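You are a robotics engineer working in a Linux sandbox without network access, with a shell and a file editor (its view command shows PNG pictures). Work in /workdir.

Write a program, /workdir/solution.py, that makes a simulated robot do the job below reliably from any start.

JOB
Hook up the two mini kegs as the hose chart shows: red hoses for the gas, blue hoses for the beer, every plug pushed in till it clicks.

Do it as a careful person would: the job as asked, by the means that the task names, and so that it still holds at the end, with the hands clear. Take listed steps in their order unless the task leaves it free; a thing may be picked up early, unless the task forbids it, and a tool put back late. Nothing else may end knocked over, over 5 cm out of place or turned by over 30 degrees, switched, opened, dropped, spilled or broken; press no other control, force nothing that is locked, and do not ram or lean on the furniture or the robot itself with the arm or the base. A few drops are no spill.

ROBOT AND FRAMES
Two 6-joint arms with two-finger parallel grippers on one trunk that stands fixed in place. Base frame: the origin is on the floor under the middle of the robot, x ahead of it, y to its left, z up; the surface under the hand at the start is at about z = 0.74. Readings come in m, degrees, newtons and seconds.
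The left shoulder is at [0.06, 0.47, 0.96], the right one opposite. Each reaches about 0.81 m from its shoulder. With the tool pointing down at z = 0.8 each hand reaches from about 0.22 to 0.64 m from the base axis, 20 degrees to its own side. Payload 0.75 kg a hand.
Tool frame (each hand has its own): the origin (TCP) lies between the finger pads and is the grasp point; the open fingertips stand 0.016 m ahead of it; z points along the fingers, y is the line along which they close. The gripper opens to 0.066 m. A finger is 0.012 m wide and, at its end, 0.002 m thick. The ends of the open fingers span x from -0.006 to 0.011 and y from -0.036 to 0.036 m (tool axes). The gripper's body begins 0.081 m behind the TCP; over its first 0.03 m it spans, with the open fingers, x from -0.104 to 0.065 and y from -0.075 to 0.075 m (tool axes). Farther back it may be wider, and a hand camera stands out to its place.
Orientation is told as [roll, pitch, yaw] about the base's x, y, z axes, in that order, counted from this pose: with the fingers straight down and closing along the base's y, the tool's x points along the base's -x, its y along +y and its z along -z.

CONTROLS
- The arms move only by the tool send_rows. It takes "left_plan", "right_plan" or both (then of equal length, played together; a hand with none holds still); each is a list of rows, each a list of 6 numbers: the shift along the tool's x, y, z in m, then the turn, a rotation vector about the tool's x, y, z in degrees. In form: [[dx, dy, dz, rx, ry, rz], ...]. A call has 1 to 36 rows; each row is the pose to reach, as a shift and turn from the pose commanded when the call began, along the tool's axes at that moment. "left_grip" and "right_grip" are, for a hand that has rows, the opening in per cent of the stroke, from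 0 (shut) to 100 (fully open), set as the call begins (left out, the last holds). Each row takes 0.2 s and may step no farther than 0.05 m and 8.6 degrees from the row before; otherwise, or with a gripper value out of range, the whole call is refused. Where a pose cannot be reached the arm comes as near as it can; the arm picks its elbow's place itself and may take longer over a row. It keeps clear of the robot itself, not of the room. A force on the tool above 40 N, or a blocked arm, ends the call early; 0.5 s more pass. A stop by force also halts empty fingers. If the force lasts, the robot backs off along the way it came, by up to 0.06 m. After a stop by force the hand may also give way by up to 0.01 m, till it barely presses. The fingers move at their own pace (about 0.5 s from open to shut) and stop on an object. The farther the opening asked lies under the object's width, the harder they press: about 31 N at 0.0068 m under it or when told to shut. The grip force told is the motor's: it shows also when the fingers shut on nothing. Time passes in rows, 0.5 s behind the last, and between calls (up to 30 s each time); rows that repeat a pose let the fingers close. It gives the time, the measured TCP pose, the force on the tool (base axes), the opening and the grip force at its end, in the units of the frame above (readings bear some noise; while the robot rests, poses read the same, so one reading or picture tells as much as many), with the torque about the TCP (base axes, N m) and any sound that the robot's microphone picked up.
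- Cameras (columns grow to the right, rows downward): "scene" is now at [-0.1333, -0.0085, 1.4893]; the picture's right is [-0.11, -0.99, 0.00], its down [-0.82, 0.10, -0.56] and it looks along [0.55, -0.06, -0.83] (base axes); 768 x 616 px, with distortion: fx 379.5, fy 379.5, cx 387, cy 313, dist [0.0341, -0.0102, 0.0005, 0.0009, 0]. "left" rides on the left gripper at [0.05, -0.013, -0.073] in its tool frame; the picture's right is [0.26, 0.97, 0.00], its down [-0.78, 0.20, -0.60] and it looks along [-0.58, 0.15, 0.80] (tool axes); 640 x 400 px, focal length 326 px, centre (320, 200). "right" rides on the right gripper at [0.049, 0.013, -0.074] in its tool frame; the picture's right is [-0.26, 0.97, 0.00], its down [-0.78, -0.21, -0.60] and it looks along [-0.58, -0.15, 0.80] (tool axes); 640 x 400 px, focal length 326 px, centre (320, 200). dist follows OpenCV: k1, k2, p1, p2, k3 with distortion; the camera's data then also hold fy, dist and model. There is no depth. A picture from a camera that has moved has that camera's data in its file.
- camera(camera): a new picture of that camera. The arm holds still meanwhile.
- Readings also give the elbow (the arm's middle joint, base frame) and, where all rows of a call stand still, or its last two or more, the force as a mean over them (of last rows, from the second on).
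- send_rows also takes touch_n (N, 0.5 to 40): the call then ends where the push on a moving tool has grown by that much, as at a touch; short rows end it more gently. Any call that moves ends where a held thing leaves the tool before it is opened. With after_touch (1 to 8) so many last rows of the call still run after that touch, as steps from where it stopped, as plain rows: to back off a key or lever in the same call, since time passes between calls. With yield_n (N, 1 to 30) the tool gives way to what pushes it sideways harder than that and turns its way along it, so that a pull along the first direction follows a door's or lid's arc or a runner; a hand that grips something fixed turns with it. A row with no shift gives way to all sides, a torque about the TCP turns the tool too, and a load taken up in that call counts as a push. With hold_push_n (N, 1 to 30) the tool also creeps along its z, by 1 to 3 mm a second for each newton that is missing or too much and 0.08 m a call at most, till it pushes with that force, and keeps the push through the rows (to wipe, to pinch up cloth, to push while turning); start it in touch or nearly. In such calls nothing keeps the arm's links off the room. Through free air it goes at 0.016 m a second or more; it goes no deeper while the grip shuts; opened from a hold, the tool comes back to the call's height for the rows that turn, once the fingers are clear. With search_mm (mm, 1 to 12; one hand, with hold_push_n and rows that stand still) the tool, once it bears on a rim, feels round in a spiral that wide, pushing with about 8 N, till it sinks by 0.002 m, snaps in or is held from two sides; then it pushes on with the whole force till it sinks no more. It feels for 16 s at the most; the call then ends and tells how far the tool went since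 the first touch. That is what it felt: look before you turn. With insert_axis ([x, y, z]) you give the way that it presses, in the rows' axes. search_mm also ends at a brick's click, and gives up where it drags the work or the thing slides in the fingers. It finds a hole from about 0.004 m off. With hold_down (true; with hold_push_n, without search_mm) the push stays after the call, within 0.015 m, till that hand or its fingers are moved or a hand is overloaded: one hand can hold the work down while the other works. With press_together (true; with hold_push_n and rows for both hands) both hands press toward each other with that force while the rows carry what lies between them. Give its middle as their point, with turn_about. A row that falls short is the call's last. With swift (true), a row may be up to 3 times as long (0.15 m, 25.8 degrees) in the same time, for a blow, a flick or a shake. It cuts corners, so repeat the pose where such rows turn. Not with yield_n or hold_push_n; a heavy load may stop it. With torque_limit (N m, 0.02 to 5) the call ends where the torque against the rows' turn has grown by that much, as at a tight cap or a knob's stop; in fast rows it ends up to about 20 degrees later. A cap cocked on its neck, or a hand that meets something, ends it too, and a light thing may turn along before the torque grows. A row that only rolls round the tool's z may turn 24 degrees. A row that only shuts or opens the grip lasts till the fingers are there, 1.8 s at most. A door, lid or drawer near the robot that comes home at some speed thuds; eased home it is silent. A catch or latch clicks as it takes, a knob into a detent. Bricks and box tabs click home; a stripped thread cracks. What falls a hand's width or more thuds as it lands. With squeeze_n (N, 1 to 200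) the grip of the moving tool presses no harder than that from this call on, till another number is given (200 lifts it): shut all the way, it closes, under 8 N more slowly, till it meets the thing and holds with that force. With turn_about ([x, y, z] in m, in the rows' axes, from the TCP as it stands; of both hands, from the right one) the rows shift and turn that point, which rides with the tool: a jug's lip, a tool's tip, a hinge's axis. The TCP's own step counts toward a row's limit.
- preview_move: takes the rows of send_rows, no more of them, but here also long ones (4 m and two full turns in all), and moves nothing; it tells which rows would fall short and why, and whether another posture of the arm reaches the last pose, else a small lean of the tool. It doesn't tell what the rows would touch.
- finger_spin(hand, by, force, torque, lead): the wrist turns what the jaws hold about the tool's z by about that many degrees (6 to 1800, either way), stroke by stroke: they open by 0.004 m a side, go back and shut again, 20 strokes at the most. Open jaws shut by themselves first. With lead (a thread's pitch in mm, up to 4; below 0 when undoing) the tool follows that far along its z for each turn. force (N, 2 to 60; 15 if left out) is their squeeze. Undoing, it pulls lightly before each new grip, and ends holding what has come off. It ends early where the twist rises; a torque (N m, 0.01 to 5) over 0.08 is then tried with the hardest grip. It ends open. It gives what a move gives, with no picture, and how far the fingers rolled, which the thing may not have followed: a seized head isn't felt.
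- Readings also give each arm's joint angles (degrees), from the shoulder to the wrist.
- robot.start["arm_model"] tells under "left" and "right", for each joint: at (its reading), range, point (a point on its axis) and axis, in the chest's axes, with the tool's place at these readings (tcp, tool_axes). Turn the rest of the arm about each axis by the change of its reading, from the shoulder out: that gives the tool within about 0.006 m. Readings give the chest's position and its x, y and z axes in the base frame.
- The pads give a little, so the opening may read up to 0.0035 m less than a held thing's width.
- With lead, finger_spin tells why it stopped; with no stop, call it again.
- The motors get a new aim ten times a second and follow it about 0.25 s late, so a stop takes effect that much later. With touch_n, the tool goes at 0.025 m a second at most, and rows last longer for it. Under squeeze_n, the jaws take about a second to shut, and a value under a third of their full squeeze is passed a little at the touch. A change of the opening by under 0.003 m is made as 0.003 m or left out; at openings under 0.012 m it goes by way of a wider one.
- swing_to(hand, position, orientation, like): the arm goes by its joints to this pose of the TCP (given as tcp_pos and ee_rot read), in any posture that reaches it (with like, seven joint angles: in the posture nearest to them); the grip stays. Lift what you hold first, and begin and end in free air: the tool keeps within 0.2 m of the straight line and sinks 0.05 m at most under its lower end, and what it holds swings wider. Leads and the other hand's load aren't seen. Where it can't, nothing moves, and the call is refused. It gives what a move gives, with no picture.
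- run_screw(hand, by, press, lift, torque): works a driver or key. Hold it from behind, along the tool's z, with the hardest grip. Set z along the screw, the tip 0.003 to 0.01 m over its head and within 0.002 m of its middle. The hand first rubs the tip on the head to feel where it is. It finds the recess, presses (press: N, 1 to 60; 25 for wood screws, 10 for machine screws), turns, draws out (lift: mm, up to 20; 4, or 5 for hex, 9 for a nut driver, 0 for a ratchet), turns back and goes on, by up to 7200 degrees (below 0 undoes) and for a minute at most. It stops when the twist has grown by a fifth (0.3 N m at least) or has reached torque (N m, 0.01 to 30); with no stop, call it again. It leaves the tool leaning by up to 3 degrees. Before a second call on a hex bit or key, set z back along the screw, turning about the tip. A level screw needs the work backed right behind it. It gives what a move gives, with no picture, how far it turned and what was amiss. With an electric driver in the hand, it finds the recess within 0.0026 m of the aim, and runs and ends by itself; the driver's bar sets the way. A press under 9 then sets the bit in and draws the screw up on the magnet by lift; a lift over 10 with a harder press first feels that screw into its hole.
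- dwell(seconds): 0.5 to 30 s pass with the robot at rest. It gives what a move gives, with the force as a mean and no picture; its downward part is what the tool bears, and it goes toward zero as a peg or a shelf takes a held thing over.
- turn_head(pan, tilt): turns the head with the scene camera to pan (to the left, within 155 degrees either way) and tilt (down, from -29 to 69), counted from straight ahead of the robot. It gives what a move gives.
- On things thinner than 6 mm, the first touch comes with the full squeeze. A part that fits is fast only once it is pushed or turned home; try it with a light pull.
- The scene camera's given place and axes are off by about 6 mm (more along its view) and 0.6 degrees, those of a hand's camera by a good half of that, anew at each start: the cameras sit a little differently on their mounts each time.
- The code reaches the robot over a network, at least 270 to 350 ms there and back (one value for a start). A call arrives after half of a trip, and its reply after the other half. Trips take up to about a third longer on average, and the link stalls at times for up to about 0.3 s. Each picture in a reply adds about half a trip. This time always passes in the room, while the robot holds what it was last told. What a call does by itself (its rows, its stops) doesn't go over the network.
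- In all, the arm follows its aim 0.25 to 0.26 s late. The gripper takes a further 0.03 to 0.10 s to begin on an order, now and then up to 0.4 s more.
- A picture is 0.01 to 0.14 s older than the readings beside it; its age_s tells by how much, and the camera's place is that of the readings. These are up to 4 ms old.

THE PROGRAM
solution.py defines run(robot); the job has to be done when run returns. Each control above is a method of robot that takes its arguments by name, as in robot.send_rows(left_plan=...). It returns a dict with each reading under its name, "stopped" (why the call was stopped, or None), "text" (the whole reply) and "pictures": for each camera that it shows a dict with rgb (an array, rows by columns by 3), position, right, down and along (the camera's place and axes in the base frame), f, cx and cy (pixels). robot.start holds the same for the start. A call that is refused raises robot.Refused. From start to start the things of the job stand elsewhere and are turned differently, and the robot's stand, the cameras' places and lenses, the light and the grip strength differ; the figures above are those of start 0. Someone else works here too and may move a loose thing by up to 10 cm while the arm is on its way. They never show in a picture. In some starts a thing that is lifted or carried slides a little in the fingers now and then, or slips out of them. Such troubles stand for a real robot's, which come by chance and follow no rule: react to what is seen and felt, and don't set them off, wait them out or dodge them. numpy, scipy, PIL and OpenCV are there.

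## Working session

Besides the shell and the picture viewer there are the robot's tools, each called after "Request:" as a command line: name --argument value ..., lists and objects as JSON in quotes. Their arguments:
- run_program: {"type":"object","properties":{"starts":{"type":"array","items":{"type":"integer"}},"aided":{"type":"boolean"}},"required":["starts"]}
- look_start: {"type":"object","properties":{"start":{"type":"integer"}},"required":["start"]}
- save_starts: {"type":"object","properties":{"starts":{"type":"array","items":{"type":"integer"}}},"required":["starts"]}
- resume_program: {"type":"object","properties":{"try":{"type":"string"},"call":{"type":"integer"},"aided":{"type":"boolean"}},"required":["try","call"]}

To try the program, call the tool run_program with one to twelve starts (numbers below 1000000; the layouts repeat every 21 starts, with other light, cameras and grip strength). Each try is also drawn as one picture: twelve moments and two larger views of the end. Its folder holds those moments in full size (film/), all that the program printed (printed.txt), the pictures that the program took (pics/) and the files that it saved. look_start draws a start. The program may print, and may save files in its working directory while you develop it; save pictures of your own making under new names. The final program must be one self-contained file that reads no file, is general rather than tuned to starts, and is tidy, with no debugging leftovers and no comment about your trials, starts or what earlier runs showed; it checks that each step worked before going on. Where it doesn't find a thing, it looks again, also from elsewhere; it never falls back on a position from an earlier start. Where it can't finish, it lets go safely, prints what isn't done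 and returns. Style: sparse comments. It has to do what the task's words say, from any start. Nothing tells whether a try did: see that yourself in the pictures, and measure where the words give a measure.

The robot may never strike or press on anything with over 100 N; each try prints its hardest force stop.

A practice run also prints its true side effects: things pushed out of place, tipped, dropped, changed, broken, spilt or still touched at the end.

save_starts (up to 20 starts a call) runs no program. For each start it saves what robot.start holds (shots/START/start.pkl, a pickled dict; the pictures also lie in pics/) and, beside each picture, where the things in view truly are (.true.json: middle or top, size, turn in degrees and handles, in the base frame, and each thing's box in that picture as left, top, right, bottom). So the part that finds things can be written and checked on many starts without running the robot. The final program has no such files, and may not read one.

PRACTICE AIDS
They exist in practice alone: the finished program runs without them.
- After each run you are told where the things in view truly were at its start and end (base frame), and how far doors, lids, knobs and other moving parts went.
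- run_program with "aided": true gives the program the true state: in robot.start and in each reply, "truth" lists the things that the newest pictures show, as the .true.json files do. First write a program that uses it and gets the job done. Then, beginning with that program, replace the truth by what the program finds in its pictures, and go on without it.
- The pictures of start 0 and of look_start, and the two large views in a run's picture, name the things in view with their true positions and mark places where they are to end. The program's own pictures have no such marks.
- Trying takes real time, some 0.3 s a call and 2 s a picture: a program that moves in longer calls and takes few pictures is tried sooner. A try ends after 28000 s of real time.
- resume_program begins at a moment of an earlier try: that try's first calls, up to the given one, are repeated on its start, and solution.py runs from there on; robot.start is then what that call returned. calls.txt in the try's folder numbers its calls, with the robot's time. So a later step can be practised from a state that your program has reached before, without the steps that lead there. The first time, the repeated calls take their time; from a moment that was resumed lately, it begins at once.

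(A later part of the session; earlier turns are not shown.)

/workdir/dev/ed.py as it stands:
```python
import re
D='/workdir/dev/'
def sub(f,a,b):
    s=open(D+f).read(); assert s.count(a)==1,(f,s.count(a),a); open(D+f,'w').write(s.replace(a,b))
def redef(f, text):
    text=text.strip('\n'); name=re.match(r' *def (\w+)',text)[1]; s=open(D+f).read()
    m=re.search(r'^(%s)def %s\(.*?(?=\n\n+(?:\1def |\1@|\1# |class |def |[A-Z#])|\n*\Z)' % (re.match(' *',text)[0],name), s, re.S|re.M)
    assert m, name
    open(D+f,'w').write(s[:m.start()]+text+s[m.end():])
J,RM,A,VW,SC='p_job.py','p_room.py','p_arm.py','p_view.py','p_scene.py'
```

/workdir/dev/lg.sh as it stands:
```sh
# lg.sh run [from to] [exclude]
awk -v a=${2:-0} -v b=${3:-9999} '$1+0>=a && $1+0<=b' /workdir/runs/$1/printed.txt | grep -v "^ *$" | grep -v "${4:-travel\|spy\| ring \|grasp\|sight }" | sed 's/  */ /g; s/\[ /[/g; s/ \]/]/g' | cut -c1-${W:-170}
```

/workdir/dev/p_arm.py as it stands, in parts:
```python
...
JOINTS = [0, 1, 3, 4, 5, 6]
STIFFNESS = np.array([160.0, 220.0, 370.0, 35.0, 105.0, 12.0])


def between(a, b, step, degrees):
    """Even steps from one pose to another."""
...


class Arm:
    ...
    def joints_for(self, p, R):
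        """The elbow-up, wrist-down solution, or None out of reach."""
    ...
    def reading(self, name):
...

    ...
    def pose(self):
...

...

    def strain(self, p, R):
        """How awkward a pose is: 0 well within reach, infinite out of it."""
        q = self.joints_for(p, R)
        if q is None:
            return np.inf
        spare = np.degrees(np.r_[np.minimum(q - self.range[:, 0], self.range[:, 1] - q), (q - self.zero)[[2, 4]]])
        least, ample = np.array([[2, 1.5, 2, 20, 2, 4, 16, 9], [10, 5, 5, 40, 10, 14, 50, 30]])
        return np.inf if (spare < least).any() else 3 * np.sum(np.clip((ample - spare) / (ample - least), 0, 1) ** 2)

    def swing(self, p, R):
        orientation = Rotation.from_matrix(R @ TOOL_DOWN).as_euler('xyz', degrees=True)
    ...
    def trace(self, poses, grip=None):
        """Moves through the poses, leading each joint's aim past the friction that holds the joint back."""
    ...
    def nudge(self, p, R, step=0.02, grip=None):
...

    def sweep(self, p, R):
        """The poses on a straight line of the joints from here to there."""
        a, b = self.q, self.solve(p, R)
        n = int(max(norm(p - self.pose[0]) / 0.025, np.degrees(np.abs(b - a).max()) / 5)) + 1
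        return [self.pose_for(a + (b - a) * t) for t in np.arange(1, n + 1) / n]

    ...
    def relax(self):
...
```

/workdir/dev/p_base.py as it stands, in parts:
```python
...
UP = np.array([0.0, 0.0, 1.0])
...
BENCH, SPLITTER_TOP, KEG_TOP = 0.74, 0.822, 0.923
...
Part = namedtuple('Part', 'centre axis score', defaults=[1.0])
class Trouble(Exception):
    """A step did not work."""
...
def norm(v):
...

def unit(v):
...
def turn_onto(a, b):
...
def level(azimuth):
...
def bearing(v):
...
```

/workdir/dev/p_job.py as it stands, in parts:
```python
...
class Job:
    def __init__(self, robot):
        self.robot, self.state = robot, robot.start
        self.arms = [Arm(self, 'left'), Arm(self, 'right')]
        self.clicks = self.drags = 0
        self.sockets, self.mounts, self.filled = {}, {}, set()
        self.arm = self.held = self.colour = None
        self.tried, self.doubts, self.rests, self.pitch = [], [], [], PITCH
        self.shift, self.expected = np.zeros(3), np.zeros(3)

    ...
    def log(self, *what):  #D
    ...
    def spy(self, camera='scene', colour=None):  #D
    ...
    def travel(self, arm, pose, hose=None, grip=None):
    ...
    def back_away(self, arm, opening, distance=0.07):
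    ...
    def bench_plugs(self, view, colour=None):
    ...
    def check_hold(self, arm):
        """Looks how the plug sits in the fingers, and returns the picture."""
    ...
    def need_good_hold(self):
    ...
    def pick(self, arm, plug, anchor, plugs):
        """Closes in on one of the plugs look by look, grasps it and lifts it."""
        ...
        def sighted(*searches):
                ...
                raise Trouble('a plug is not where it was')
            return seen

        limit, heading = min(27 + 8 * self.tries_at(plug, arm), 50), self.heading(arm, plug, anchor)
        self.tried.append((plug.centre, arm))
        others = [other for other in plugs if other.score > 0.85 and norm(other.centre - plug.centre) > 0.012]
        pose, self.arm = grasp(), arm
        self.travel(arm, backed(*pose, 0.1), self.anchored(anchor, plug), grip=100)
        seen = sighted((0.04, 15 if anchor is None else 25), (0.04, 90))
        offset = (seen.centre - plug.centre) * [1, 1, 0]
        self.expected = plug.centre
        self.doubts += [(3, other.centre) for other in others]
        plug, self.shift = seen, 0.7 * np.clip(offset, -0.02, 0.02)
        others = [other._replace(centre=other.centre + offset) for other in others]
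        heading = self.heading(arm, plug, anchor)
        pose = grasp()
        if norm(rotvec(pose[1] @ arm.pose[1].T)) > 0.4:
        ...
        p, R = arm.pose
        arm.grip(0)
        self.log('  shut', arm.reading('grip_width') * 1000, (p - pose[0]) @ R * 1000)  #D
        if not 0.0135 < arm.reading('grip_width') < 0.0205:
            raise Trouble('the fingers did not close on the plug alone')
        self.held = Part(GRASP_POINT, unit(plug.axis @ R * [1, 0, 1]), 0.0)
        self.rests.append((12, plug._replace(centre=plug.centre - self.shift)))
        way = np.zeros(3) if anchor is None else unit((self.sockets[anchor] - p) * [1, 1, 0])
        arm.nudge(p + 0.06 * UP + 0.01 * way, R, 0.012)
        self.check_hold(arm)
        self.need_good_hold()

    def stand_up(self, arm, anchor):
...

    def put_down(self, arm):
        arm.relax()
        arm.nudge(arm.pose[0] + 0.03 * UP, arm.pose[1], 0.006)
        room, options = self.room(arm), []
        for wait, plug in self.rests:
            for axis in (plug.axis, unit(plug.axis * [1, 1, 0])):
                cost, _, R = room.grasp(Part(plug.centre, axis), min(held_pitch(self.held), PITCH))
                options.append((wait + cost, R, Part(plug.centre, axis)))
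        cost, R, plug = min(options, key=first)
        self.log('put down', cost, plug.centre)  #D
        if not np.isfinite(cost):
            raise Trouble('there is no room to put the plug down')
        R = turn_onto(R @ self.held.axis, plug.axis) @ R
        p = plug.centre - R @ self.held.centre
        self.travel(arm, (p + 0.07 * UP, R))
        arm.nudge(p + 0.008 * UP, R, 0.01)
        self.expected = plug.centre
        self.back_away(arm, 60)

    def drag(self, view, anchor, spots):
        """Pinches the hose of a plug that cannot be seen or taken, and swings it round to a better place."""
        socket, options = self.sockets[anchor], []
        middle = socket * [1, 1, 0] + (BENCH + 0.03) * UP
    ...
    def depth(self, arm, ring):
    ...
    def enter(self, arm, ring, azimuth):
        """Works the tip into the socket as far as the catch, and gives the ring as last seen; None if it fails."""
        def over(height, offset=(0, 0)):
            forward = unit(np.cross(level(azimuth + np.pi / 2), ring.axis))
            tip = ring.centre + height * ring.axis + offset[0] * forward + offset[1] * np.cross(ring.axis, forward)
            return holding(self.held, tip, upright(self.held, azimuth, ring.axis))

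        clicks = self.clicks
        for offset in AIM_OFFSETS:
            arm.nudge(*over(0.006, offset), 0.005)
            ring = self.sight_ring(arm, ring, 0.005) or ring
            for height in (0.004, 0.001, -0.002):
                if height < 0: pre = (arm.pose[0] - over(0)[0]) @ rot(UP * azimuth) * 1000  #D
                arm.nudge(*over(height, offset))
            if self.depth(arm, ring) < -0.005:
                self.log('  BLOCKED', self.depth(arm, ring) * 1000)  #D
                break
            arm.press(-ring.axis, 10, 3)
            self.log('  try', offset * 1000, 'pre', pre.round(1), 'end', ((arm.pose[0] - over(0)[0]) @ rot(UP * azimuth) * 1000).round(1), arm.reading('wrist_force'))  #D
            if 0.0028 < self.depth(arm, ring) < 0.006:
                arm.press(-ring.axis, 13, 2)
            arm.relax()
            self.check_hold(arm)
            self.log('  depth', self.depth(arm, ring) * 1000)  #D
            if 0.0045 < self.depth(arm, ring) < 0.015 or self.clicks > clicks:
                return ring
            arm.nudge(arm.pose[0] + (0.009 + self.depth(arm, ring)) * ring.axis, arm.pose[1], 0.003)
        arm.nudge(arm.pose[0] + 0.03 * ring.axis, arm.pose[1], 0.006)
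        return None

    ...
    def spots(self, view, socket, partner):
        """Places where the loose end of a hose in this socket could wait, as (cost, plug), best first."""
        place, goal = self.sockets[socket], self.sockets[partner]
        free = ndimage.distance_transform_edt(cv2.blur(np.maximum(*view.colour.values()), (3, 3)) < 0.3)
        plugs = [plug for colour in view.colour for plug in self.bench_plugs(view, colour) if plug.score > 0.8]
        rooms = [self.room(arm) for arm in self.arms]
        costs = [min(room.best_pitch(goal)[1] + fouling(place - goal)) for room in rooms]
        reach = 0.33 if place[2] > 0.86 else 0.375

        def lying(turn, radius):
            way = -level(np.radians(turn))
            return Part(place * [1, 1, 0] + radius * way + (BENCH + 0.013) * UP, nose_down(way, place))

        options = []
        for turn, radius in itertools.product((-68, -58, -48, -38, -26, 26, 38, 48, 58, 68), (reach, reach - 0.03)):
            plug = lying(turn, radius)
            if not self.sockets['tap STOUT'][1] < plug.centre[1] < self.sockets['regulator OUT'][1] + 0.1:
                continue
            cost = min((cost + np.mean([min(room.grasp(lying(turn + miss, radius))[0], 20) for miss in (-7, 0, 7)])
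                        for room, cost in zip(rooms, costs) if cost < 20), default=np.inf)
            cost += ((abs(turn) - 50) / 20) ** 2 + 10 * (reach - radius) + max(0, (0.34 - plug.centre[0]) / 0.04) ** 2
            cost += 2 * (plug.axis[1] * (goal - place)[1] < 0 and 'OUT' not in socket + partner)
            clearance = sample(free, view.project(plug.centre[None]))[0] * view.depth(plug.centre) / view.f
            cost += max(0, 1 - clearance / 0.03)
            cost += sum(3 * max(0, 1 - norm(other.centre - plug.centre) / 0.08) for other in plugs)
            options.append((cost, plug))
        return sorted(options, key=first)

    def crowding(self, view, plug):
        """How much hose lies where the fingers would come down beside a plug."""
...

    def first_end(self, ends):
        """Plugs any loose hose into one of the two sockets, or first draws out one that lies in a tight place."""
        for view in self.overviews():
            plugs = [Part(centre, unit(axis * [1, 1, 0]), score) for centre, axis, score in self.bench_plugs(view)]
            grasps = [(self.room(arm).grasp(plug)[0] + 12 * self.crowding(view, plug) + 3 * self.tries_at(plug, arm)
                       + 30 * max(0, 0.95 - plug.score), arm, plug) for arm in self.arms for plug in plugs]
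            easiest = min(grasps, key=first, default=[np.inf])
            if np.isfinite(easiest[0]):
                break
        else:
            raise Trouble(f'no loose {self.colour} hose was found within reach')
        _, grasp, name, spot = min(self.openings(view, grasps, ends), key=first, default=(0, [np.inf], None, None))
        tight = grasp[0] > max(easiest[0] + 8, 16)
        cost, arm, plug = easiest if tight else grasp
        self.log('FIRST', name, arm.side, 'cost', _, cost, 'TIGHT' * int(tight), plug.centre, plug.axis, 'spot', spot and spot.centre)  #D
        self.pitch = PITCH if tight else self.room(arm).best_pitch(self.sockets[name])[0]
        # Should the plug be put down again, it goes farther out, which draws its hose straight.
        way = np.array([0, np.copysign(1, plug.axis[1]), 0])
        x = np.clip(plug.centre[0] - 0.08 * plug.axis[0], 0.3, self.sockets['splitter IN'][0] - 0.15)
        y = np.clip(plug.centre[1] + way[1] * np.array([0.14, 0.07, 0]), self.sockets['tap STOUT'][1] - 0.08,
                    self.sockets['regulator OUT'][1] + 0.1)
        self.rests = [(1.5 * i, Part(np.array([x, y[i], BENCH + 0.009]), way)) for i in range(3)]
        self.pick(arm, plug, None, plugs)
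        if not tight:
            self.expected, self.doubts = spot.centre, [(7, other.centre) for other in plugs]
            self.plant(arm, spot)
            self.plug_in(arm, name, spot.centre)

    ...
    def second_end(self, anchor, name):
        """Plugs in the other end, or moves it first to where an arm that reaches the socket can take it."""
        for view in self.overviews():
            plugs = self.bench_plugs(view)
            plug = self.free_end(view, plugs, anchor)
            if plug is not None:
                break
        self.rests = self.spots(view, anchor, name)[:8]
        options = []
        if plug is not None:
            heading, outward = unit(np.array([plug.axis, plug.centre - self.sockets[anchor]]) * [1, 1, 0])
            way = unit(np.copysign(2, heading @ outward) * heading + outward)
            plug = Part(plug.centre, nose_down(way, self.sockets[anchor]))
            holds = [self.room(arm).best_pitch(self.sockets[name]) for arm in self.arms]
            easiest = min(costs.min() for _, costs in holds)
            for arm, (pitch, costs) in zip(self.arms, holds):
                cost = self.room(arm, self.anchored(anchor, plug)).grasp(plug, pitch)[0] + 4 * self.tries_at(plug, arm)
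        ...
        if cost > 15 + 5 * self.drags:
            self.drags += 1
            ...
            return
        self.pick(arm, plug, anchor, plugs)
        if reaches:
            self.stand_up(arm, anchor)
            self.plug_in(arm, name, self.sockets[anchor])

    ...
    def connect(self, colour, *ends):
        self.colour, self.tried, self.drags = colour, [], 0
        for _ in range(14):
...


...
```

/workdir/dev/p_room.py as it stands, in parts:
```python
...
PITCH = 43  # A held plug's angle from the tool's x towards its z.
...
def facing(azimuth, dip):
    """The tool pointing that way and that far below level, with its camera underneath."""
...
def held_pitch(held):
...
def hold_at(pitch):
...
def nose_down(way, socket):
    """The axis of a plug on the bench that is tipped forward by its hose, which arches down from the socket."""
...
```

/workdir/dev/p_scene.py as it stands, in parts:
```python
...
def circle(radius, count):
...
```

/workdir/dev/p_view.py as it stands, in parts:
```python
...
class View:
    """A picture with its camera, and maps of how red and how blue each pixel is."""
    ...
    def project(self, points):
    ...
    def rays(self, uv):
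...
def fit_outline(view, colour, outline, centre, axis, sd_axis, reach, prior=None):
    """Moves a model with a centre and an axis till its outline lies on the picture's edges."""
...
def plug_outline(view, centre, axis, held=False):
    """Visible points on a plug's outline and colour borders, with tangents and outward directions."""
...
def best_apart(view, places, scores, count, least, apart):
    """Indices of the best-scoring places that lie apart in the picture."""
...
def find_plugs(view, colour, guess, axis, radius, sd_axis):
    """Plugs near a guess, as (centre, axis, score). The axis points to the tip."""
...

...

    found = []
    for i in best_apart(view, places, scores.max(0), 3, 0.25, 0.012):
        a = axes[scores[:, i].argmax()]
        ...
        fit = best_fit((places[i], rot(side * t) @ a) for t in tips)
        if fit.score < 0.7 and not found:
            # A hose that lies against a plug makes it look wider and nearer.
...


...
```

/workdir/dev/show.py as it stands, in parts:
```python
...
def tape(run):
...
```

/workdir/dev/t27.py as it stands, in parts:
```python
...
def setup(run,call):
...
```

View /workdir/v/m.png

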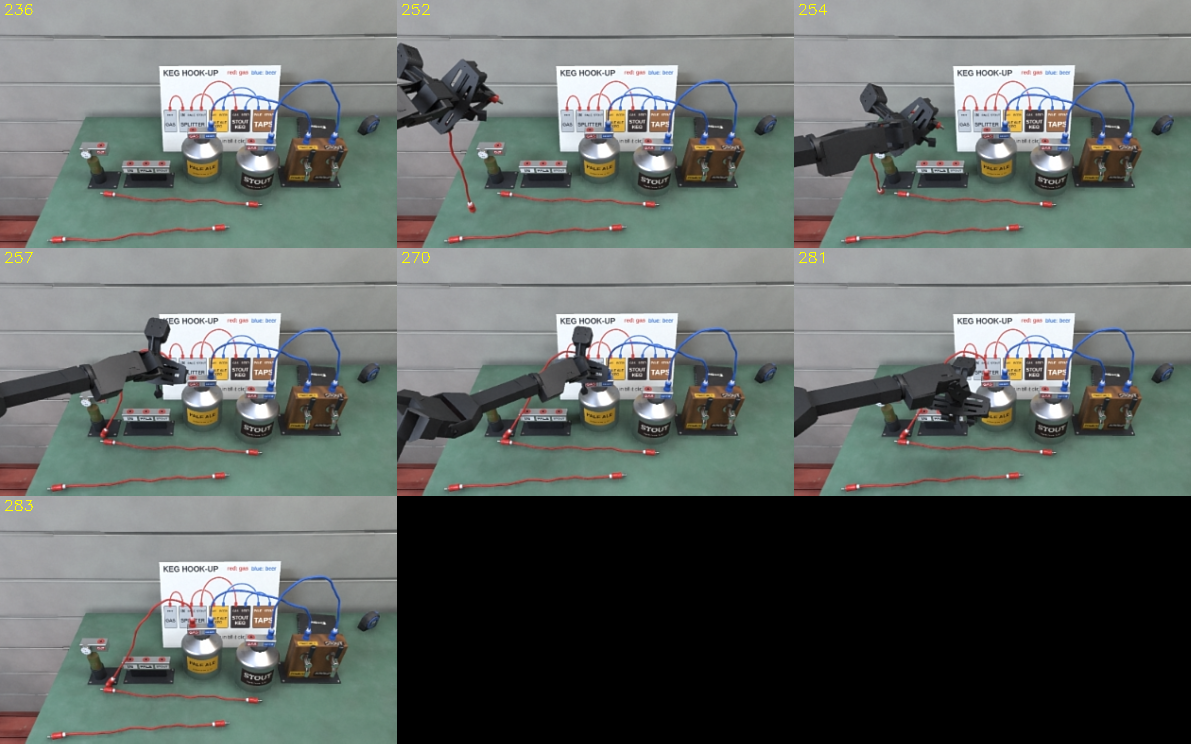

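```bash
cd /workdir; cat > dev/pl.py <<'E'
import glob,sys,re,numpy as np
rows=[]
for f in sorted(sum((glob.glob(f'/workdir/runs/{r}_*/printed.txt') for r in sys.argv[1:]),[])):
    nm=f.split('/')[-2].replace('_start',':')[1:]; cur=None; L=open(f).read().split('\n')
    for i,l in enumerate(L):
        if ' FIRST ' in l: name=re.search(r'FIRST (.*) (left|right) cost',l); name=name[1]+' '+name[2][0]
        if ' plant ' in l:
            spot=np.array([float(v) for v in l.split('[')[1].split(']')[0].split()])
            sp=[eval(m.split('spy scene')[1]) for m in L[i:i+7] if 'spy scene' in m][:2]
            try:
                hand=[max(s,key=lambda t:t[0][2])[0] for s in sp]
                far=[min(s,key=lambda t:np.linalg.norm(np.subtract(t[0],spot)))[0] for s in sp]
                k=next(k for k in range(i,len(L)) if 'SECOND' in L[k] or ('TROUBLE' in L[k] or 'FIRST' in L[k]))
                if 'SECOND' not in L[k] or min(h[2] for h in hand)<1 or max(x[2] for x in far)>0.83: continue
                end=np.array([float(v) for v in L[k].split('[')[1].split(']')[0].split()])
                c=lambda v:'%d,%d'%tuple(np.round(100*np.array(v[:2])))
                rows.append('%s %s spot %s hang %s z%d land %s end %s c%.0f'%(name.replace(' keg','').replace('ulator','').replace('itter',''),nm,c(spot),c(far[0]-spot),round(100*(far[0][2]-.74)),c(far[1]-spot),c(end-spot),float(L[k].split('cost')[1].split()[0])))
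            except Exception as e: pass
rows.sort()
for r in rows: print(r)
E
python3 dev/pl.py 040 041 | grep -v "^tap" | paste - - ;python3 dev/pl.py 041 | grep "^tap" | paste - -
```

```text
pale GAS l 40:0 spot 44,31 hang 3,7 z5 land 2,7 end 8,-3 c9	pale GAS l 40:15 spot 37,26 hang 1,9 z4 land 1,9 end 5,2 c7
pale GAS l 40:16 spot 38,34 hang -3,7 z4 land -2,4 end 4,-2 c1	pale GAS l 41:1 spot 37,32 hang -2,8 z4 land 1,7 end 9,-5 c9
pale GAS l 41:14 spot 33,27 hang -3,0 z4 land -3,1 end 2,-4 c1	pale GAS l 41:37 spot 38,33 hang -2,3 z4 land -2,4 end 3,-3 c1
pale GAS l 41:38 spot 43,32 hang -2,7 z6 land 7,7 end 10,-1 c16	pale GAS l 41:4 spot 44,33 hang -5,8 z6 land -5,1 end 3,-4 c6
pale GAS r 40:13 spot 36,13 hang -6,2 z4 land -6,4 end -2,0 c1	pale GAS r 41:12 spot 31,14 hang 0,3 z4 land -3,-1 end 0,-1 c2
pale GAS r 41:34 spot 36,15 hang -6,2 z4 land -6,5 end 2,1 c2	reg OUT l 40:0 spot 34,3 hang -6,-3 z3 land -1,-5 end 0,0 c1
reg OUT l 40:13 spot 36,1 hang -4,-4 z3 land -2,-4 end -2,-1 c2	reg OUT l 40:15 spot 35,0 hang 0,-3 z2 land 1,-4 end 0,2 c2
reg OUT l 40:16 spot 34,9 hang -6,-3 z3 land -2,-5 end -1,1 c1	reg OUT l 40:17 spot 33,8 hang -5,-7 z4 land -5,-7 end -2,2 c1
reg OUT l 40:19 spot 33,0 hang -2,-5 z3 land -3,-4 end -3,3 c1	reg OUT l 41:1 spot 34,1 hang -1,-3 z3 land -1,-4 end -3,3 c2
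reg OUT l 41:11 spot 35,13 hang -6,-4 z4 land -5,-5 end -1,4 c2	reg OUT l 41:12 spot 34,-4 hang -5,-3 z3 land -2,-6 end 0,1 c1
reg OUT l 41:14 spot 34,0 hang -5,-6 z3 land -2,-2 end -2,2 c1	reg OUT l 41:18 spot 35,4 hang -4,-3 z3 land 0,-4 end 0,0 c1
reg OUT l 41:2 spot 35,7 hang -2,-7 z5 land 0,-6 end 2,1 c2	reg OUT l 41:34 spot 34,-1 hang -4,-13 z5 land -6,-6 end 5,1 c2
reg OUT l 41:37 spot 34,8 hang -5,-7 z4 land -5,-8 end -1,1 c1	reg OUT l 41:4 spot 40,4 hang -8,-8 z4 land -7,-10 end -5,4 c1
spl PALE l 40:12 spot 29,-14 hang 6,0 z3 land 5,-1 end 8,-2 c8	spl PALE l 40:17 spot 33,-6 hang -3,-4 z4 land -3,-4 end -1,-3 c2
spl PALE l 40:18 spot 34,-10 hang -4,-1 z3 land -4,1 end -2,1 c4	spl PALE l 40:19 spot 33,-13 hang -2,-1 z3 land -2,-2 end -1,-3 c5
spl PALE l 41:11 spot 34,-1 hang -2,-3 z3 land -2,-6 end 1,-4 c2	spl PALE l 41:18 spot 34,-10 hang -3,-4 z3 land -4,-5 end 0,-4 c5
spl PALE l 41:2 spot 32,-8 hang -2,2 z3 land 0,-2 end 3,-2 c4	spl STOUT l 40:18 spot 30,-11 hang -1,2 z3 land 1,-2 end 4,-1 c6
spl STOUT l 40:19 spot 28,-15 hang -1,3 z4 land -2,0 end -1,1 c2	spl STOUT l 41:2 spot 32,-14 hang -8,-5 z5 land -6,-4 end 2,-1 c2
stout BEER r 40:13 spot 33,-47 hang -5,-3 z3 land -5,-4 end 14,-9 c2	stout BEER r 41:11 spot 34,-33 hang -5,-1 z2 land -1,-4 end 5,0 c8
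stout BEER r 41:34 spot 33,-45 hang -1,-4 z4 land 0,-4 end 3,-1 c2	stout BEER r 41:4 spot 33,-37 hang 1,-3 z4 land 1,-3 end 4,-2 c2
stout GAS r 40:0 spot 35,5 hang -4,3 z4 land 2,4 end 4,2 c6	stout GAS r 40:12 spot 33,2 hang 0,3 z3 land -5,4 end 0,1 c1
stout GAS r 40:13 spot 40,5 hang -3,8 z4 land -2,8 end 5,-2 c6	stout GAS r 40:15 spot 34,8 hang -5,7 z4 land -5,6 end 0,0 c2
stout GAS r 40:17 spot 36,10 hang -2,5 z4 land -1,6 end 4,2 c2	stout GAS r 41:1 spot 32,6 hang 0,3 z3 land 0,1 end 2,0 c8
stout GAS r 41:11 spot 36,11 hang -6,2 z5 land -5,2 end 1,0 c2	stout GAS r 41:12 spot 33,2 hang -1,4 z4 land -1,4 end 3,1 c2
stout GAS r 41:14 spot 34,11 hang -2,2 z3 land -2,1 end 1,-1 c3	stout GAS r 41:18 spot 36,7 hang -5,6 z4 land -4,6 end 6,-1 c9
stout GAS r 41:34 spot 39,7 hang -6,7 z4 land -6,7 end 4,-2 c6	stout GAS r 41:37 spot 34,6 hang -3,3 z3 land -2,3 end 2,0 c7
stout GAS r 41:4 spot 35,11 hang -6,5 z4 land -6,5 end 4,-2 c2	
tap PALE r 41:1 spot 31,-10 hang 2,0 z3 land 2,0 end 2,-11 c2	tap PALE r 41:11 spot 38,-1 hang -1,4 z4 land 2,5 end 2,-13 c3
tap PALE r 41:12 spot 33,-15 hang -2,1 z4 land 0,1 end 2,-9 c2	tap PALE r 41:14 spot 32,-11 hang -1,3 z4 land 0,3 end 1,-11 c1
tap PALE r 41:18 spot 34,-15 hang -6,5 z4 land -4,5 end 2,-12 c1	tap PALE r 41:2 spot 34,-11 hang -5,4 z4 land -3,4 end 2,-11 c1
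tap PALE r 41:34 spot 35,-20 hang -6,4 z4 land -5,5 end -3,-4 c2	tap PALE r 41:37 spot 33,-11 hang 1,5 z3 land 1,5 end 0,-3 c2
tap PALE r 41:38 spot 36,-13 hang -3,4 z4 land -2,4 end 1,-7 c1	tap PALE r 41:4 spot 36,-13 hang -8,10 z6 land -3,6 end 1,-6 c1
tap STOUT r 41:1 spot 33,-20 hang -1,0 z3 land -1,4 end -2,-6 c2	tap STOUT r 41:12 spot 33,-23 hang -1,5 z5 land 0,5 end 1,-8 c2
tap STOUT r 41:14 spot 32,-19 hang -3,5 z4 land 0,5 end 0,-6 c2	tap STOUT r 41:18 spot 38,-19 hang -1,5 z4 land 1,5 end 1,-7 c2
tap STOUT r 41:2 spot 37,-21 hang -4,15 z7 land -2,13 end 4,-4 c1	tap STOUT r 41:37 spot 37,-14 hang -1,4 z3 land -1,6 end -1,-9 c2
tap STOUT r 41:38 spot 37,-15 hang -7,9 z5 land 0,8 end -1,-6 c2	
```

```bash
cd /workdir; W=260 sh dev/lg.sh 041_start38 291 330 "travel\| ring \|rings\|try\|depth\|lean\|push\|heard\|held\|spy\|free end" | sed 's/np.float64//g; s/, /,/g' | cut -c1-210; python3 dev/show.py 041_start38 2 0.9 294h 302h 319h 329h
```

```text
292 601 SECOND splitter PALE left cost 15.847 True [0.534 0.318 0.75]
292 601 grasp left cost 16.338 pitch -4.159 y_z 0.506 skew 10.725
294 610 sight [] [([0.502,0.333,0.749],90),([0.521,0.329,0.76],44)]
294 610 TROUBLE a plug is not where it was
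300 623 SECOND splitter PALE left cost 19.847 True [0.534 0.318 0.75]
300 623 grasp left cost 16.338 pitch -4.159 y_z 0.506 skew 10.725
302 632 sight [] [([0.502,0.333,0.749],90),([0.521,0.329,0.76],44)]
302 632 TROUBLE a plug is not where it was
308 645 SECOND splitter PALE left cost 23.847 True [0.534 0.318 0.75]
308 645 DRAG left 12.339 0.087 [0.4583 0.3386 0.762] [0.3295 0.1805 0.775]
311 660 pinched 0.0
311 660 TROUBLE the fingers missed the hose
317 672 SECOND splitter PALE left cost 23.847 True [0.534 0.318 0.75]
317 672 grasp left cost 16.338 pitch -4.159 y_z 0.506 skew 10.725
319 681 sight [] [([0.502,0.333,0.749],90),([0.521,0.329,0.76],44)]
319 681 TROUBLE a plug is not where it was
327 697 SECOND splitter PALE left cost 22.358 True [0.528 0.314 0.75]
327 697 grasp left cost 10.453 pitch -4.078 y_z 0.506 skew 10.865
329 706 sight [] [([0.502,0.333,0.749],90),([0.521,0.329,0.76],44)]
329 706 TROUBLE a plug is not where it was
```

View /workdir/v/m.png

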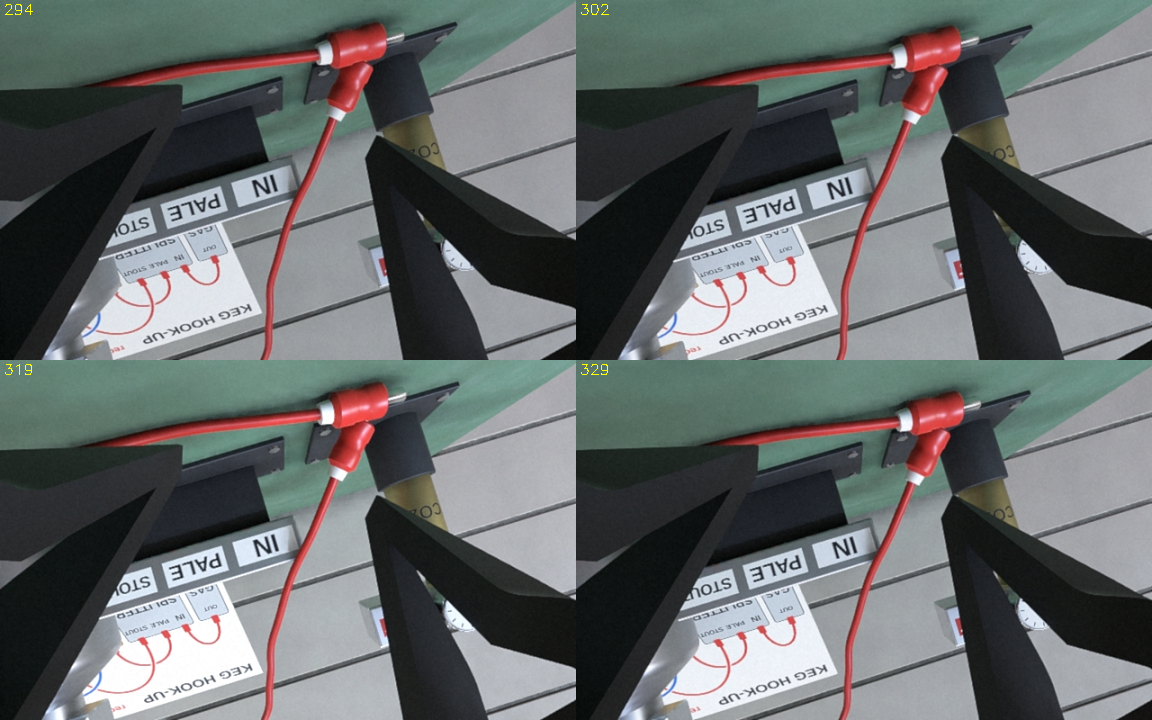

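```bash
cd /workdir/dev; cat > t35.py <<'E'
from t27 import *
T,j,L=setup('041_start38',294)
m=[l for l in L if ' mount left' in l][-1]; mount=np.array(m.split('[')[1].split(']')[0].split(),float)/1000
pic=dict(T[294][2]['pictures']['left']); pic['rgb']=cv2.imdecode(pic['rgb'],-1); v=View(pic,mount)
j.colour='red'; plugs=j.bench_plugs(V(T[292],'scene')); print([(p.centre,p.axis,round(p.score,2)) for p in plugs if p.centre[1]>0.3 and p.centre[0]>0.45])
plug=min(plugs,key=lambda p:norm(p.centre-[0.534,0.318,0.75])); a=j.sockets['pale keg GAS']
heading, outward = unit(np.array([plug.axis, plug.centre - a]) * [1, 1, 0]); way = unit(np.copysign(2, heading @ outward) * heading + outward)
g=Part(plug.centre,nose_down(way,a)); print('guess',g)
for r,sd in ((0.04,25),(0.04,90)):
    print([(f.centre,f.axis,round(f.score,2)) for f in find_plugs(v,'red',*g[:2],r,sd)])
E
python3 t35.py
```

```text
[(array([0.504, 0.314, 0.75 ]), array([0.174, 0.985, 0.   ]), 1.04), (array([0.534, 0.318, 0.75 ]), array([-0.94 ,  0.342,  0.   ]), 0.84)]
guess Part(centre=array([0.534, 0.318, 0.75 ]), axis=array([-0.682,  0.526, -0.508]), score=1.0)
[(array([0.51 , 0.351, 0.766]), array([-0.882,  0.023, -0.471]), 0.25), (array([0.613, 0.32 , 0.691]), array([-0.932,  0.236,  0.276]), 0.09), (array([0.6  , 0.34 , 0.702]), array([-0.925,  0.335,  0.181]), 0.08)]
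[(array([0.505, 0.344, 0.769]), array([0.829, 0.533, 0.169]), 0.19), (array([0.539, 0.337, 0.737]), array([-0.166, -0.981, -0.101]), 0.27), (array([0.609, 0.319, 0.691]), array([-0.657, -0.631,  0.411]), 0.04)]
```

```bash
cd /workdir/dev; cat >> t35.py <<'E'
print([l for l in L if ' mount left' in l], v.pos, v.project(g.centre), v.project(np.array([[0.521,0.329,0.76],[0.502,0.333,0.749]])), v.depth(g.centre))
im=np.ascontiguousarray(cv2.resize(v.rgb[:180,300:540].astype(np.uint8),None,fx=3,fy=3)[:,:,::-1])
for f in find_plugs(v,'red',*g[:2],0.04,25):
    for u in v.project(plug_outline(v,f.centre,f.axis)[0]): cv2.circle(im,tuple(((u-[300,0])*3+1).astype(int).tolist()),1,(0,255,255),-1)
tm=cv2.resize((v.colour['red'][:180,300:540]*255).astype(np.uint8),None,fx=3,fy=3)
cv2.imwrite('/workdir/v/m.png',np.hstack([im,cv2.cvtColor(tm,cv2.COLOR_GRAY2BGR)]))
ray=v.rays(np.array([388.,97.]))
res=[]
for d in np.arange(0.13,0.24,0.01):
  for az in range(90,220,15):
    for dip in (0.4,0.8):
        res.append(fit_outline(v,'red',plug_outline,v.pos+ray*d,level(np.radians(az))*np.cos(dip)-UP*np.sin(dip),25,5))
for f in sorted(res,key=lambda f:-f.score)[:3]: print(f, norm(f.centre-v.pos))
print(norm(g.centre-v.pos))
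E
python3 t35.py | tail -5
```

```text
 [340.996  62.434]] 0.18745809528768323
Part(centre=array([0.523, 0.357, 0.765]), axis=array([-0.304,  0.659, -0.688]), score=0.569360476840174) 0.1919923795042897
Part(centre=array([0.523, 0.357, 0.765]), axis=array([-0.303,  0.66 , -0.687]), score=0.5675397422294817) 0.19225167939201362
Part(centre=array([0.523, 0.357, 0.765]), axis=array([-0.306,  0.659, -0.687]), score=0.5661979170517963) 0.1919221426097265
0.1962924142448093
```

View /workdir/v/m.png

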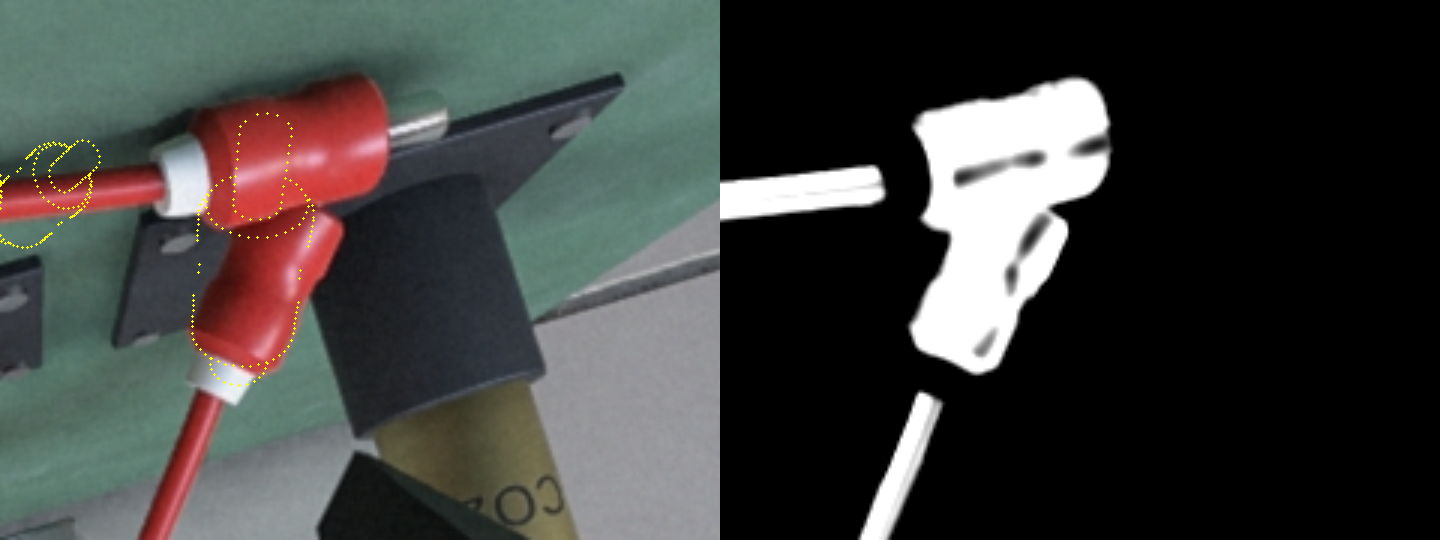

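```bash
cd /workdir; W=200 sh dev/lg.sh 041_start34 222 268 "rings\|heard\|sight\|grasp" | sed 's/np.float64//g; s/, /,/g' | cut -c1-190 | awk 'NR<=2 || NR>=9'; W=200 sh dev/lg.sh 041_start1 370 397 "rings\|heard\|sight\|grasp\|spy" | tail -7 | cut -c1-200; W=200 sh dev/lg.sh 041_start38 54 85 "rings\|heard\|sight\|grasp\|spy\| ring \|held" | cut -c1-200
```

```text
222 446 spy scene [([0.571,-0.281,0.933],0,-16.0),([0.598,-0.485,0.9],1,168.0),([0.592,-0.107,0.933],1,103.0),([0.598,-0.405,0.9],0,-87.0)]
222 446 travel right [0.25 -0.45 1.1] cost 0.08 gap 0.166
240 488 spy scene [([0.465,0.268,0.778],9,4.0),([0.443,0.15,1.14],46,-170.0)]
242 491 spy scene [([0.467,0.276,0.764],19,9.0),([0.488,0.081,1.048],45,-170.0)]
242 491 travel left [0.5324 0.0607 1.0112] cost 0.106 gap 0.12
244 495 held [1.1 -0.8 10.9] pitch 32.8 side 0.2 0.832 0.016 [([0.541,0.059,0.996],9)]
245 495 spy scene [([0.537,0.246,0.761],38,-34.0),([0.541,0.059,0.997],9,151.0)]
245 495 insert pale keg GAS left cost 6.89 az -28.0
247 499 held [1.2 -0.6 10.8] pitch 32.5 side 0.2 0.83 0.016 [([0.527,-0.056,0.964],4)]
247 499 ring [(array([0.604 ,-0.0557,0.9274]),array([-0.034,-0.005,0.999]),0.92)]
249 502 held [1.2 -0.8 10.8] pitch 36.1 side 0.2 0.725 0.016 [([0.592,-0.048,0.956],6)]
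249 502 ring [(array([0.601 ,-0.0546,0.927]),array([-0.025,-0.006,1.]),0.9)]
251 505 held [1. -0.6 11.2] pitch 36.9 side 0.4 0.803 0.016 [([0.603,-0.053,0.951],2)]
251 505 ring [(array([0.601 ,-0.054 ,0.9269]),array([-0.027,-0.005,1.]),0.82)]
254 510 BLOCKED -10.922
254 510 TROUBLE a place is out of the left arm's reach
255 510 spy scene [([0.527,0.227,0.76],43,17.0),([0.603,-0.052,0.957],2,153.0)]
256 512 TROUBLE in recovery a place is out of the left arm's reach
257 513 TROUBLE in recovery a place is out of the left arm's reach
260 519 travel left [0.25 0.45 1.1] cost 0.012 gap 0.13
262 525 FIRST pale keg GAS right cost 9.749 0.0 [0.304 -0.288 0.75] [-0. -1. 0.] spot [0.3575 0.1473 0.753]
262 525 travel right [0.304 -0.2334 0.846] cost 0.0 gap 0.072
385 736 travel left [0.3287 0.0741 1.1487] cost 0.133 gap 0.037
390 748 travel left [0.4004 0.3185 0.9861] cost 0.055 gap 0.097
392 753 held [0.9 -0.3 13.9] pitch 37.1 side 0.2 0.79 0.018 [([0.409, 0.312, 0.976], 4)]
393 753 insert regulator OUT left cost 0.666 az 4.0
394 756 TROUBLE the left arm was stopped: row 7 (row 7: the arm can't take that pose from this posture; short by 0.005 m and 2.0 degrees)
397 761 put down 0.0 [0.359 0.391 0.749]
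397 761 travel left [0.3593 0.3819 0.8295] cost 0.106 gap 0.045
 54 101 free end [(None, None, 6.0), ([0.396, -0.328], 1.3, 10.0), ([0.366, -0.196], 1.2, 0.9), ([0.522, 0.122], 1.1, 11.0)] [0.3566 -0.1263 0.753]
 54 101 SECOND pale keg BEER right cost 1.305 True [0.366 -0.196 0.75]
 54 101 travel right [0.3692 -0.2039 0.8601] cost 0.0 gap 0.068
 65 122 shut 16.6 [0.9803 0.3696 -0.5373]
 67 124 stand up -0.5 15.0
 67 124 travel right [0.3718 -0.1998 0.976] cost 0.0 gap 0.075
 69 129 travel right [0.5564 -0.1087 1.0112] cost 0.0 gap 0.064
 72 137 insert pale keg BEER right cost 1.128 az 32.0
 82 157 try [-0.7 0.] pre [-1.7 0.1 -0.3] end [-2.8 -0.3 -7.2] [-9.5, -8.5, 4.3]
 84 159 depth 7.019
 85 159 lean [-4.7 -0.3 -0.2] hole [-0.7 0.2 -7.]
```

```bash
cd /workdir/dev; cat > ins.py <<'E'
import glob,sys,re,pickle,numpy as np
from show import tape
rows=[]
for d in sorted(sum((glob.glob(f'/workdir/runs/{r}_*') for r in sys.argv[1:]),[])):
    run=d.split('/')[-1]; T=tape(run); cur=None; held=0
    for l in open(d+'/printed.txt'):
        if 'held [' in l: held=float(l.split('pitch')[1].split()[0])
        if ' insert ' in l:
            m=re.search(r'insert (.*) (left|right) cost (\S+)',l); cur=dict(run=run[1:].replace('_start',':'),name=m[1],side=m[2],cost=float(m[3]),tr=0,pu=0,bend=None,pitch=held,rg=0); rows.append(cur)
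        elif cur:
            if (' try ' in l or 'BLOCKED' in l):
                cur['tr']+=1
                if cur['bend'] is None: cur['bend']=T[int(l.split()[0])][2][cur['side']+'_joint angles'][3]-11.2
            if ' push ' in l: cur['pu']+=1
            if 'regrip' in l: cur['rg']+=1
            if 'SEATED' in l or 'TROUBLE' in l or 'NOT ENT' in l: cur['ok']='SEATED' in l; cur=None
rows=[r for r in rows if r['bend'] is not None and 'ok' in r]
for lo,hi in ((0,20),(20,26),(26,32),(32,40),(40,50),(50,70),(70,180)):
    R=[r for r in rows if lo<=r['bend']<hi]
    if R: print('bend',lo,hi,len(R),'fail',sum(not r['ok'] for r in R),'tries %.2f pushes %.2f regrips %.2f'%tuple(np.mean([r[k] for r in R]) for k in ('tr','pu','rg')))
for lo,hi in ((0,30),(30,34),(34,38),(38,42),(42,46),(46,60)):
    R=[r for r in rows if lo<=r['pitch']<hi]
    if R: print('pitch',lo,hi,len(R),'fail',sum(not r['ok'] for r in R),'tries %.2f pushes %.2f regrips %.2f'%tuple(np.mean([r[k] for r in R]) for k in ('tr','pu','rg')))
for r in rows:
    if not r['ok'] or r['pu']>2 or r['tr']>2: print(r['run'],r['name'],r['side'],'c',r['cost'],'bend %.0f'%r['bend'],'p',r['pitch'],r['tr'],r['pu'],r['rg'],r['ok'])
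E
python3 ins.py 036 040 041
```

```text
bend 0 20 1 fail 1 tries 1.00 pushes 0.00 regrips 0.00
bend 26 32 2 fail 0 tries 1.00 pushes 1.50 regrips 0.00
bend 32 40 5 fail 1 tries 1.00 pushes 2.00 regrips 0.00
bend 40 50 25 fail 0 tries 1.08 pushes 1.32 regrips 0.00
bend 50 70 84 fail 0 tries 1.08 pushes 1.39 regrips 0.07
bend 70 180 124 fail 2 tries 1.06 pushes 1.66 regrips 0.13
pitch 0 30 21 fail 2 tries 1.10 pushes 1.33 regrips 0.67
pitch 30 34 25 fail 1 tries 1.00 pushes 1.52 regrips 0.24
pitch 34 38 27 fail 1 tries 1.11 pushes 1.56 regrips 0.00
pitch 38 42 84 fail 0 tries 1.05 pushes 1.58 regrips 0.01
pitch 42 46 77 fail 0 tries 1.10 pushes 1.53 regrips 0.00
pitch 46 60 7 fail 0 tries 1.00 pushes 1.43 regrips 0.14
36:10 pale keg BEER right c 0.684 bend 41 p 42.7 1 3 0 True
36:10 pale keg GAS left c 0.509 bend 78 p 28.8 3 2 1 True
36:5 stout keg BEER right c 0.156 bend 83 p 44.5 3 2 0 True
36:5 stout keg GAS right c 0.383 bend 85 p 27.1 1 0 1 False
36:9 pale keg BEER left c 0.41 bend 56 p 41.8 1 3 0 True
40:17 pale keg BEER right c 0.974 bend 38 p 35.9 1 3 0 True
40:17 regulator OUT left c 0.831 bend 105 p 28.4 1 1 1 False
41:34 pale keg GAS left c 6.89 bend 11 p 32.8 1 0 0 False
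41:38 pale keg BEER right c 1.128 bend 36 p 36.8 1 2 0 False
41:4 stout keg GAS right c 1.545 bend 65 p 41.6 3 1 0 True
41:4 regulator OUT left c 0.472 bend 94 p 40.1 1 3 1 True
```

```bash
cd /workdir/dev; python3 - <<'E'
exec(open('/workdir/dev/ed.py').read())
redef(A,'''
    def strain(self, p, R):
        """How awkward a pose is: 0 well within reach, infinite out of it."""
        q = self.joints_for(p, R)
        if q is None:
            return np.inf
        spare = np.degrees(np.r_[np.minimum(q - self.range[:, 0], self.range[:, 1] - q), (q - self.zero)[[2, 4]]])
        least, ample, weight = STRAIN
        return np.inf if (spare < least).any() else weight @ np.clip((ample - spare) / (ample - least), 0, 1) ** 2
''')
sub(A,"105.0, 12.0])\n","""105.0, 12.0])
# Degrees to each joint's end, and to a straight elbow and wrist: the least, the ample, and how much they matter.
STRAIN = np.array([[2, 1.5, 2, 20, 2, 4, 16, 9], [10, 5, 5, 40, 10, 14, 50, 30], [3, 3, 3, 3, 3, 3, 7, 3]])
""")
sub(A,"    def sweep(self, p, R):",'''    def rise(self, way, step):
        """Moves that way, and also towards the shoulder if the arm is at full stretch."""
        p, R = self.pose
        goals = [p + way + share * norm(way) * unit(self.shoulder - p) for share in (0, 0.3, 0.6, 1)]
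        self.nudge(next((goal for goal in goals if self.joints_for(goal, R) is not None), p), R, step)

    def sweep(self, p, R):''')
sub(J,"arm.nudge(arm.pose[0] + (0.009 + self.depth(arm, ring)) * ring.axis, arm.pose[1], 0.003)","arm.rise((0.009 + self.depth(arm, ring)) * ring.axis, 0.003)")
sub(J,"arm.nudge(arm.pose[0] + 0.03 * ring.axis, arm.pose[1], 0.006)","arm.rise(0.03 * ring.axis, 0.006)")
sub(J,'''        arm.nudge(p + 0.06 * UP + 0.01 * way, R, 0.012)
        self.check_hold(arm)
        self.need_good_hold()
''','''        arm.rise(0.06 * UP + 0.01 * way, 0.012)
        self.check_hold(arm)

    def mend_hold(self, arm, anchor):
        """If the plug was taken too square, presses it flat on the bench and rolls the hand back over it."""
        if held_pitch(self.held) < 30 and self.held.score > 0.5:
            room, options = self.room(arm), []
            pitches = np.linspace(held_pitch(self.held), min(self.pitch, 41), 16)
            for (wait, rest), turn in itertools.product(self.rests, (0, -0.5, 0.5)):
                centre = rest.centre * [1, 1, 0] + (BENCH + 0.009) * UP
                if anchor is not None:
                    centre += 0.02 * unit((self.sockets[anchor] - centre) * [1, 1, 0])
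                turns = [facing(bearing(rest.axis) + turn + np.pi, np.radians(90 + pitch)) for pitch in pitches]
                poses = [(centre - R @ self.held.centre, R) for R in turns]
                cost = sum(room.cost(*poses[i], 0.035, weight=42) for i in (0, -1)) + 5 * norm(centre - arm.pose[0])
                options.append((wait + cost + ((turn == 0) == (anchor is not None)), poses))
            cost, poses = min(options, key=first)
            self.log('MEND', cost, poses[-1][0], poses[-1][1][:, 2])  #D
            if cost < 25:
                self.travel(arm, (poses[0][0] + 0.05 * UP, poses[0][1]))
                pressed = [(p - 0.014 * UP, R) for p, R in poses]
                arm.trace(between(arm.pose, pressed[0], 0.007, 4) + pressed)
                self.log('  pressed', arm.pose[0] - poses[-1][0], arm.reading('wrist_force'))  #D
                self.spy()  #D
                arm.rise(0.06 * UP, 0.012)
                self.held = hold_at(pitches[-1] - 4)._replace(centre=self.held.centre, score=0.0)
                self.check_hold(arm)
        self.need_good_hold()
''')
redef(J,'''
    def put_down(self, arm):
        arm.relax()
        arm.rise(0.03 * UP, 0.006)
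        room, options = self.room(arm), []
        for wait, plug in self.rests:
            wait += 3 * sum(norm(plug.centre - place) < 0.05 for place in self.rested)
            for axis in (plug.axis, unit(plug.axis * [1, 1, 0])):
                cost, _, R = room.grasp(Part(plug.centre, axis), min(held_pitch(self.held), PITCH))
                options.append((wait + cost, R, Part(plug.centre, axis)))
        cost, R, plug = min(options, key=first)
        self.log('put down', cost, plug.centre)  #D
        if not np.isfinite(cost):
            raise Trouble('there is no room to put the plug down')
        R = turn_onto(R @ self.held.axis, plug.axis) @ R
        p = plug.centre - R @ self.held.centre
        self.expected = plug.centre
        self.rested.append(plug.centre)
        self.travel(arm, (p + 0.07 * UP, R))
        arm.nudge(p + 0.008 * UP, R, 0.01)
        self.back_away(arm, 60)
''')
sub(J,"self.tried, self.doubts, self.rests, self.pitch = [], [], [], PITCH","self.tried, self.doubts, self.rests, self.rested, self.pitch = [], [], [], [], PITCH")
sub(J,"self.colour, self.tried, self.drags = colour, [], 0","self.colour, self.tried, self.rested, self.drags = colour, [], [], 0")
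s=open(D+J).read()
a=s.index("        # Should the plug be put down again"); b=s.index("        self.pick(arm, plug, None, plugs)")
open(D+J,'w').write(s[:a]+"        self.rests = list(self.rests_beyond(view, plug))\n"+s[b:])
sub(J,"    def first_end(self, ends):",'''    def rests_beyond(self, view, plug):
        """Places to lay a loose hose's plug down again, as (cost, plug). Farther out draws the hose straight."""
        way = np.array([0, np.copysign(1, plug.axis[1]), 0])
        own = np.clip(plug.centre[0] - 0.08 * plug.axis[0], 0.3, self.sockets['splitter IN'][0] - 0.15)
        for x, out in itertools.product((own, (own + 0.32) / 2, 0.32), (0.14, 0.07, 0)):
            y = np.clip(plug.centre[1] + way[1] * out, self.sockets['tap STOUT'][1] - 0.08,
                        self.sockets['regulator OUT'][1] + 0.1)
            rest = Part(np.array([x, y, BENCH + 0.009]), way)
            grasp = min(15, *(self.room(arm).grasp(rest)[0] for arm in self.arms))
            yield grasp + 20 * (0.14 - out) + 10 * abs(x - own) + 6 * self.crowding(view, rest), rest

    def first_end(self, ends):''')
sub(J,'''            self.expected, self.doubts = spot.centre, [(7, other.centre) for other in plugs]
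''','''            self.mend_hold(arm, None)
            self.expected, self.doubts = spot.centre, [(7, other.centre) for other in plugs]
''')
sub(J,'''        if reaches:
''','''        if reaches:
            self.mend_hold(arm, anchor)
''')
sub(J,'''            cost = min((cost + np.mean([min(room.grasp(lying(turn + miss, radius))[0], 20) for miss in (-7, 0, 7)])
''','''            # The plug trails behind the hand, which mostly leaves it nearer to the equipment than planned.
            landings = [lying(turn + np.sign(turn) * miss, radius - 0.015) for miss in (-4, 5, 14)]
            cost = min((cost + np.mean([min(room.grasp(landing)[0], 24) for landing in landings])
''')
sub(J,"seen = sighted((0.04, 15 if anchor is None else 25), (0.04, 90))","seen = sighted((0.04, 15 if anchor is None else 25), (0.055, 30), (0.055, 90))")
sub(VW,"for i in best_apart(view, places, scores.max(0), 3, 0.25, 0.012):","for i in best_apart(view, places, scores.max(0), 3 + 2 * (radius > 0.05), 0.25, 0.012):")
sub(VW,"if fit.score < 0.7 and not found:","if fit.score < 0.7 and len(found) <= 2 * (radius > 0.05):")
E
sed -i 's/for r,sd in ((0.04,25),(0.04,90)):/for r,sd in ((0.055,30),(0.055,90)):/' t35.py; time python3 t35.py | sed -n 3,4p; cat lib.py | head -5
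```

```text
[(array([0.499, 0.358, 0.752]), array([0.043, 0.999, 0.033]), 0.66), (array([0.523, 0.358, 0.765]), array([-0.305,  0.665, -0.682]), 0.57), (array([0.53 , 0.35 , 0.772]), array([-0.995,  0.077, -0.065]), 0.22), (array([0.609, 0.359, 0.705]), array([-0.848,  0.269,  0.456]), 0.22), (array([0.564, 0.298, 0.706]), array([-0.807,  0.322,  0.494]), 0.16)]
[(array([0.499, 0.358, 0.752]), array([0.043, 0.998, 0.035]), 0.66), (array([0.523, 0.357, 0.765]), array([-0.303,  0.663, -0.685]), 0.56), (array([0.527, 0.351, 0.775]), array([ 0.118, -0.434,  0.893]), 0.15), (array([0.558, 0.347, 0.718]), array([-0.586, -0.792,  0.168]), 0.19), (array([0.554, 0.346, 0.79 ]), array([-0.687, -0.514,  0.513]), 0.18)]
import os,json,glob,pickle,time,sys
_d=os.path.dirname(os.path.abspath('lib.py'))
exec(''.join(open('/workdir/dev/'+f).read() for f in ('p_base.py','p_view.py','p_scene.py')))
np.set_printoptions(precision=4, suppress=True, linewidth=180)
def pic(f):
real	0m5.849s
user	0m5.852s
sys	0m0.168s
```

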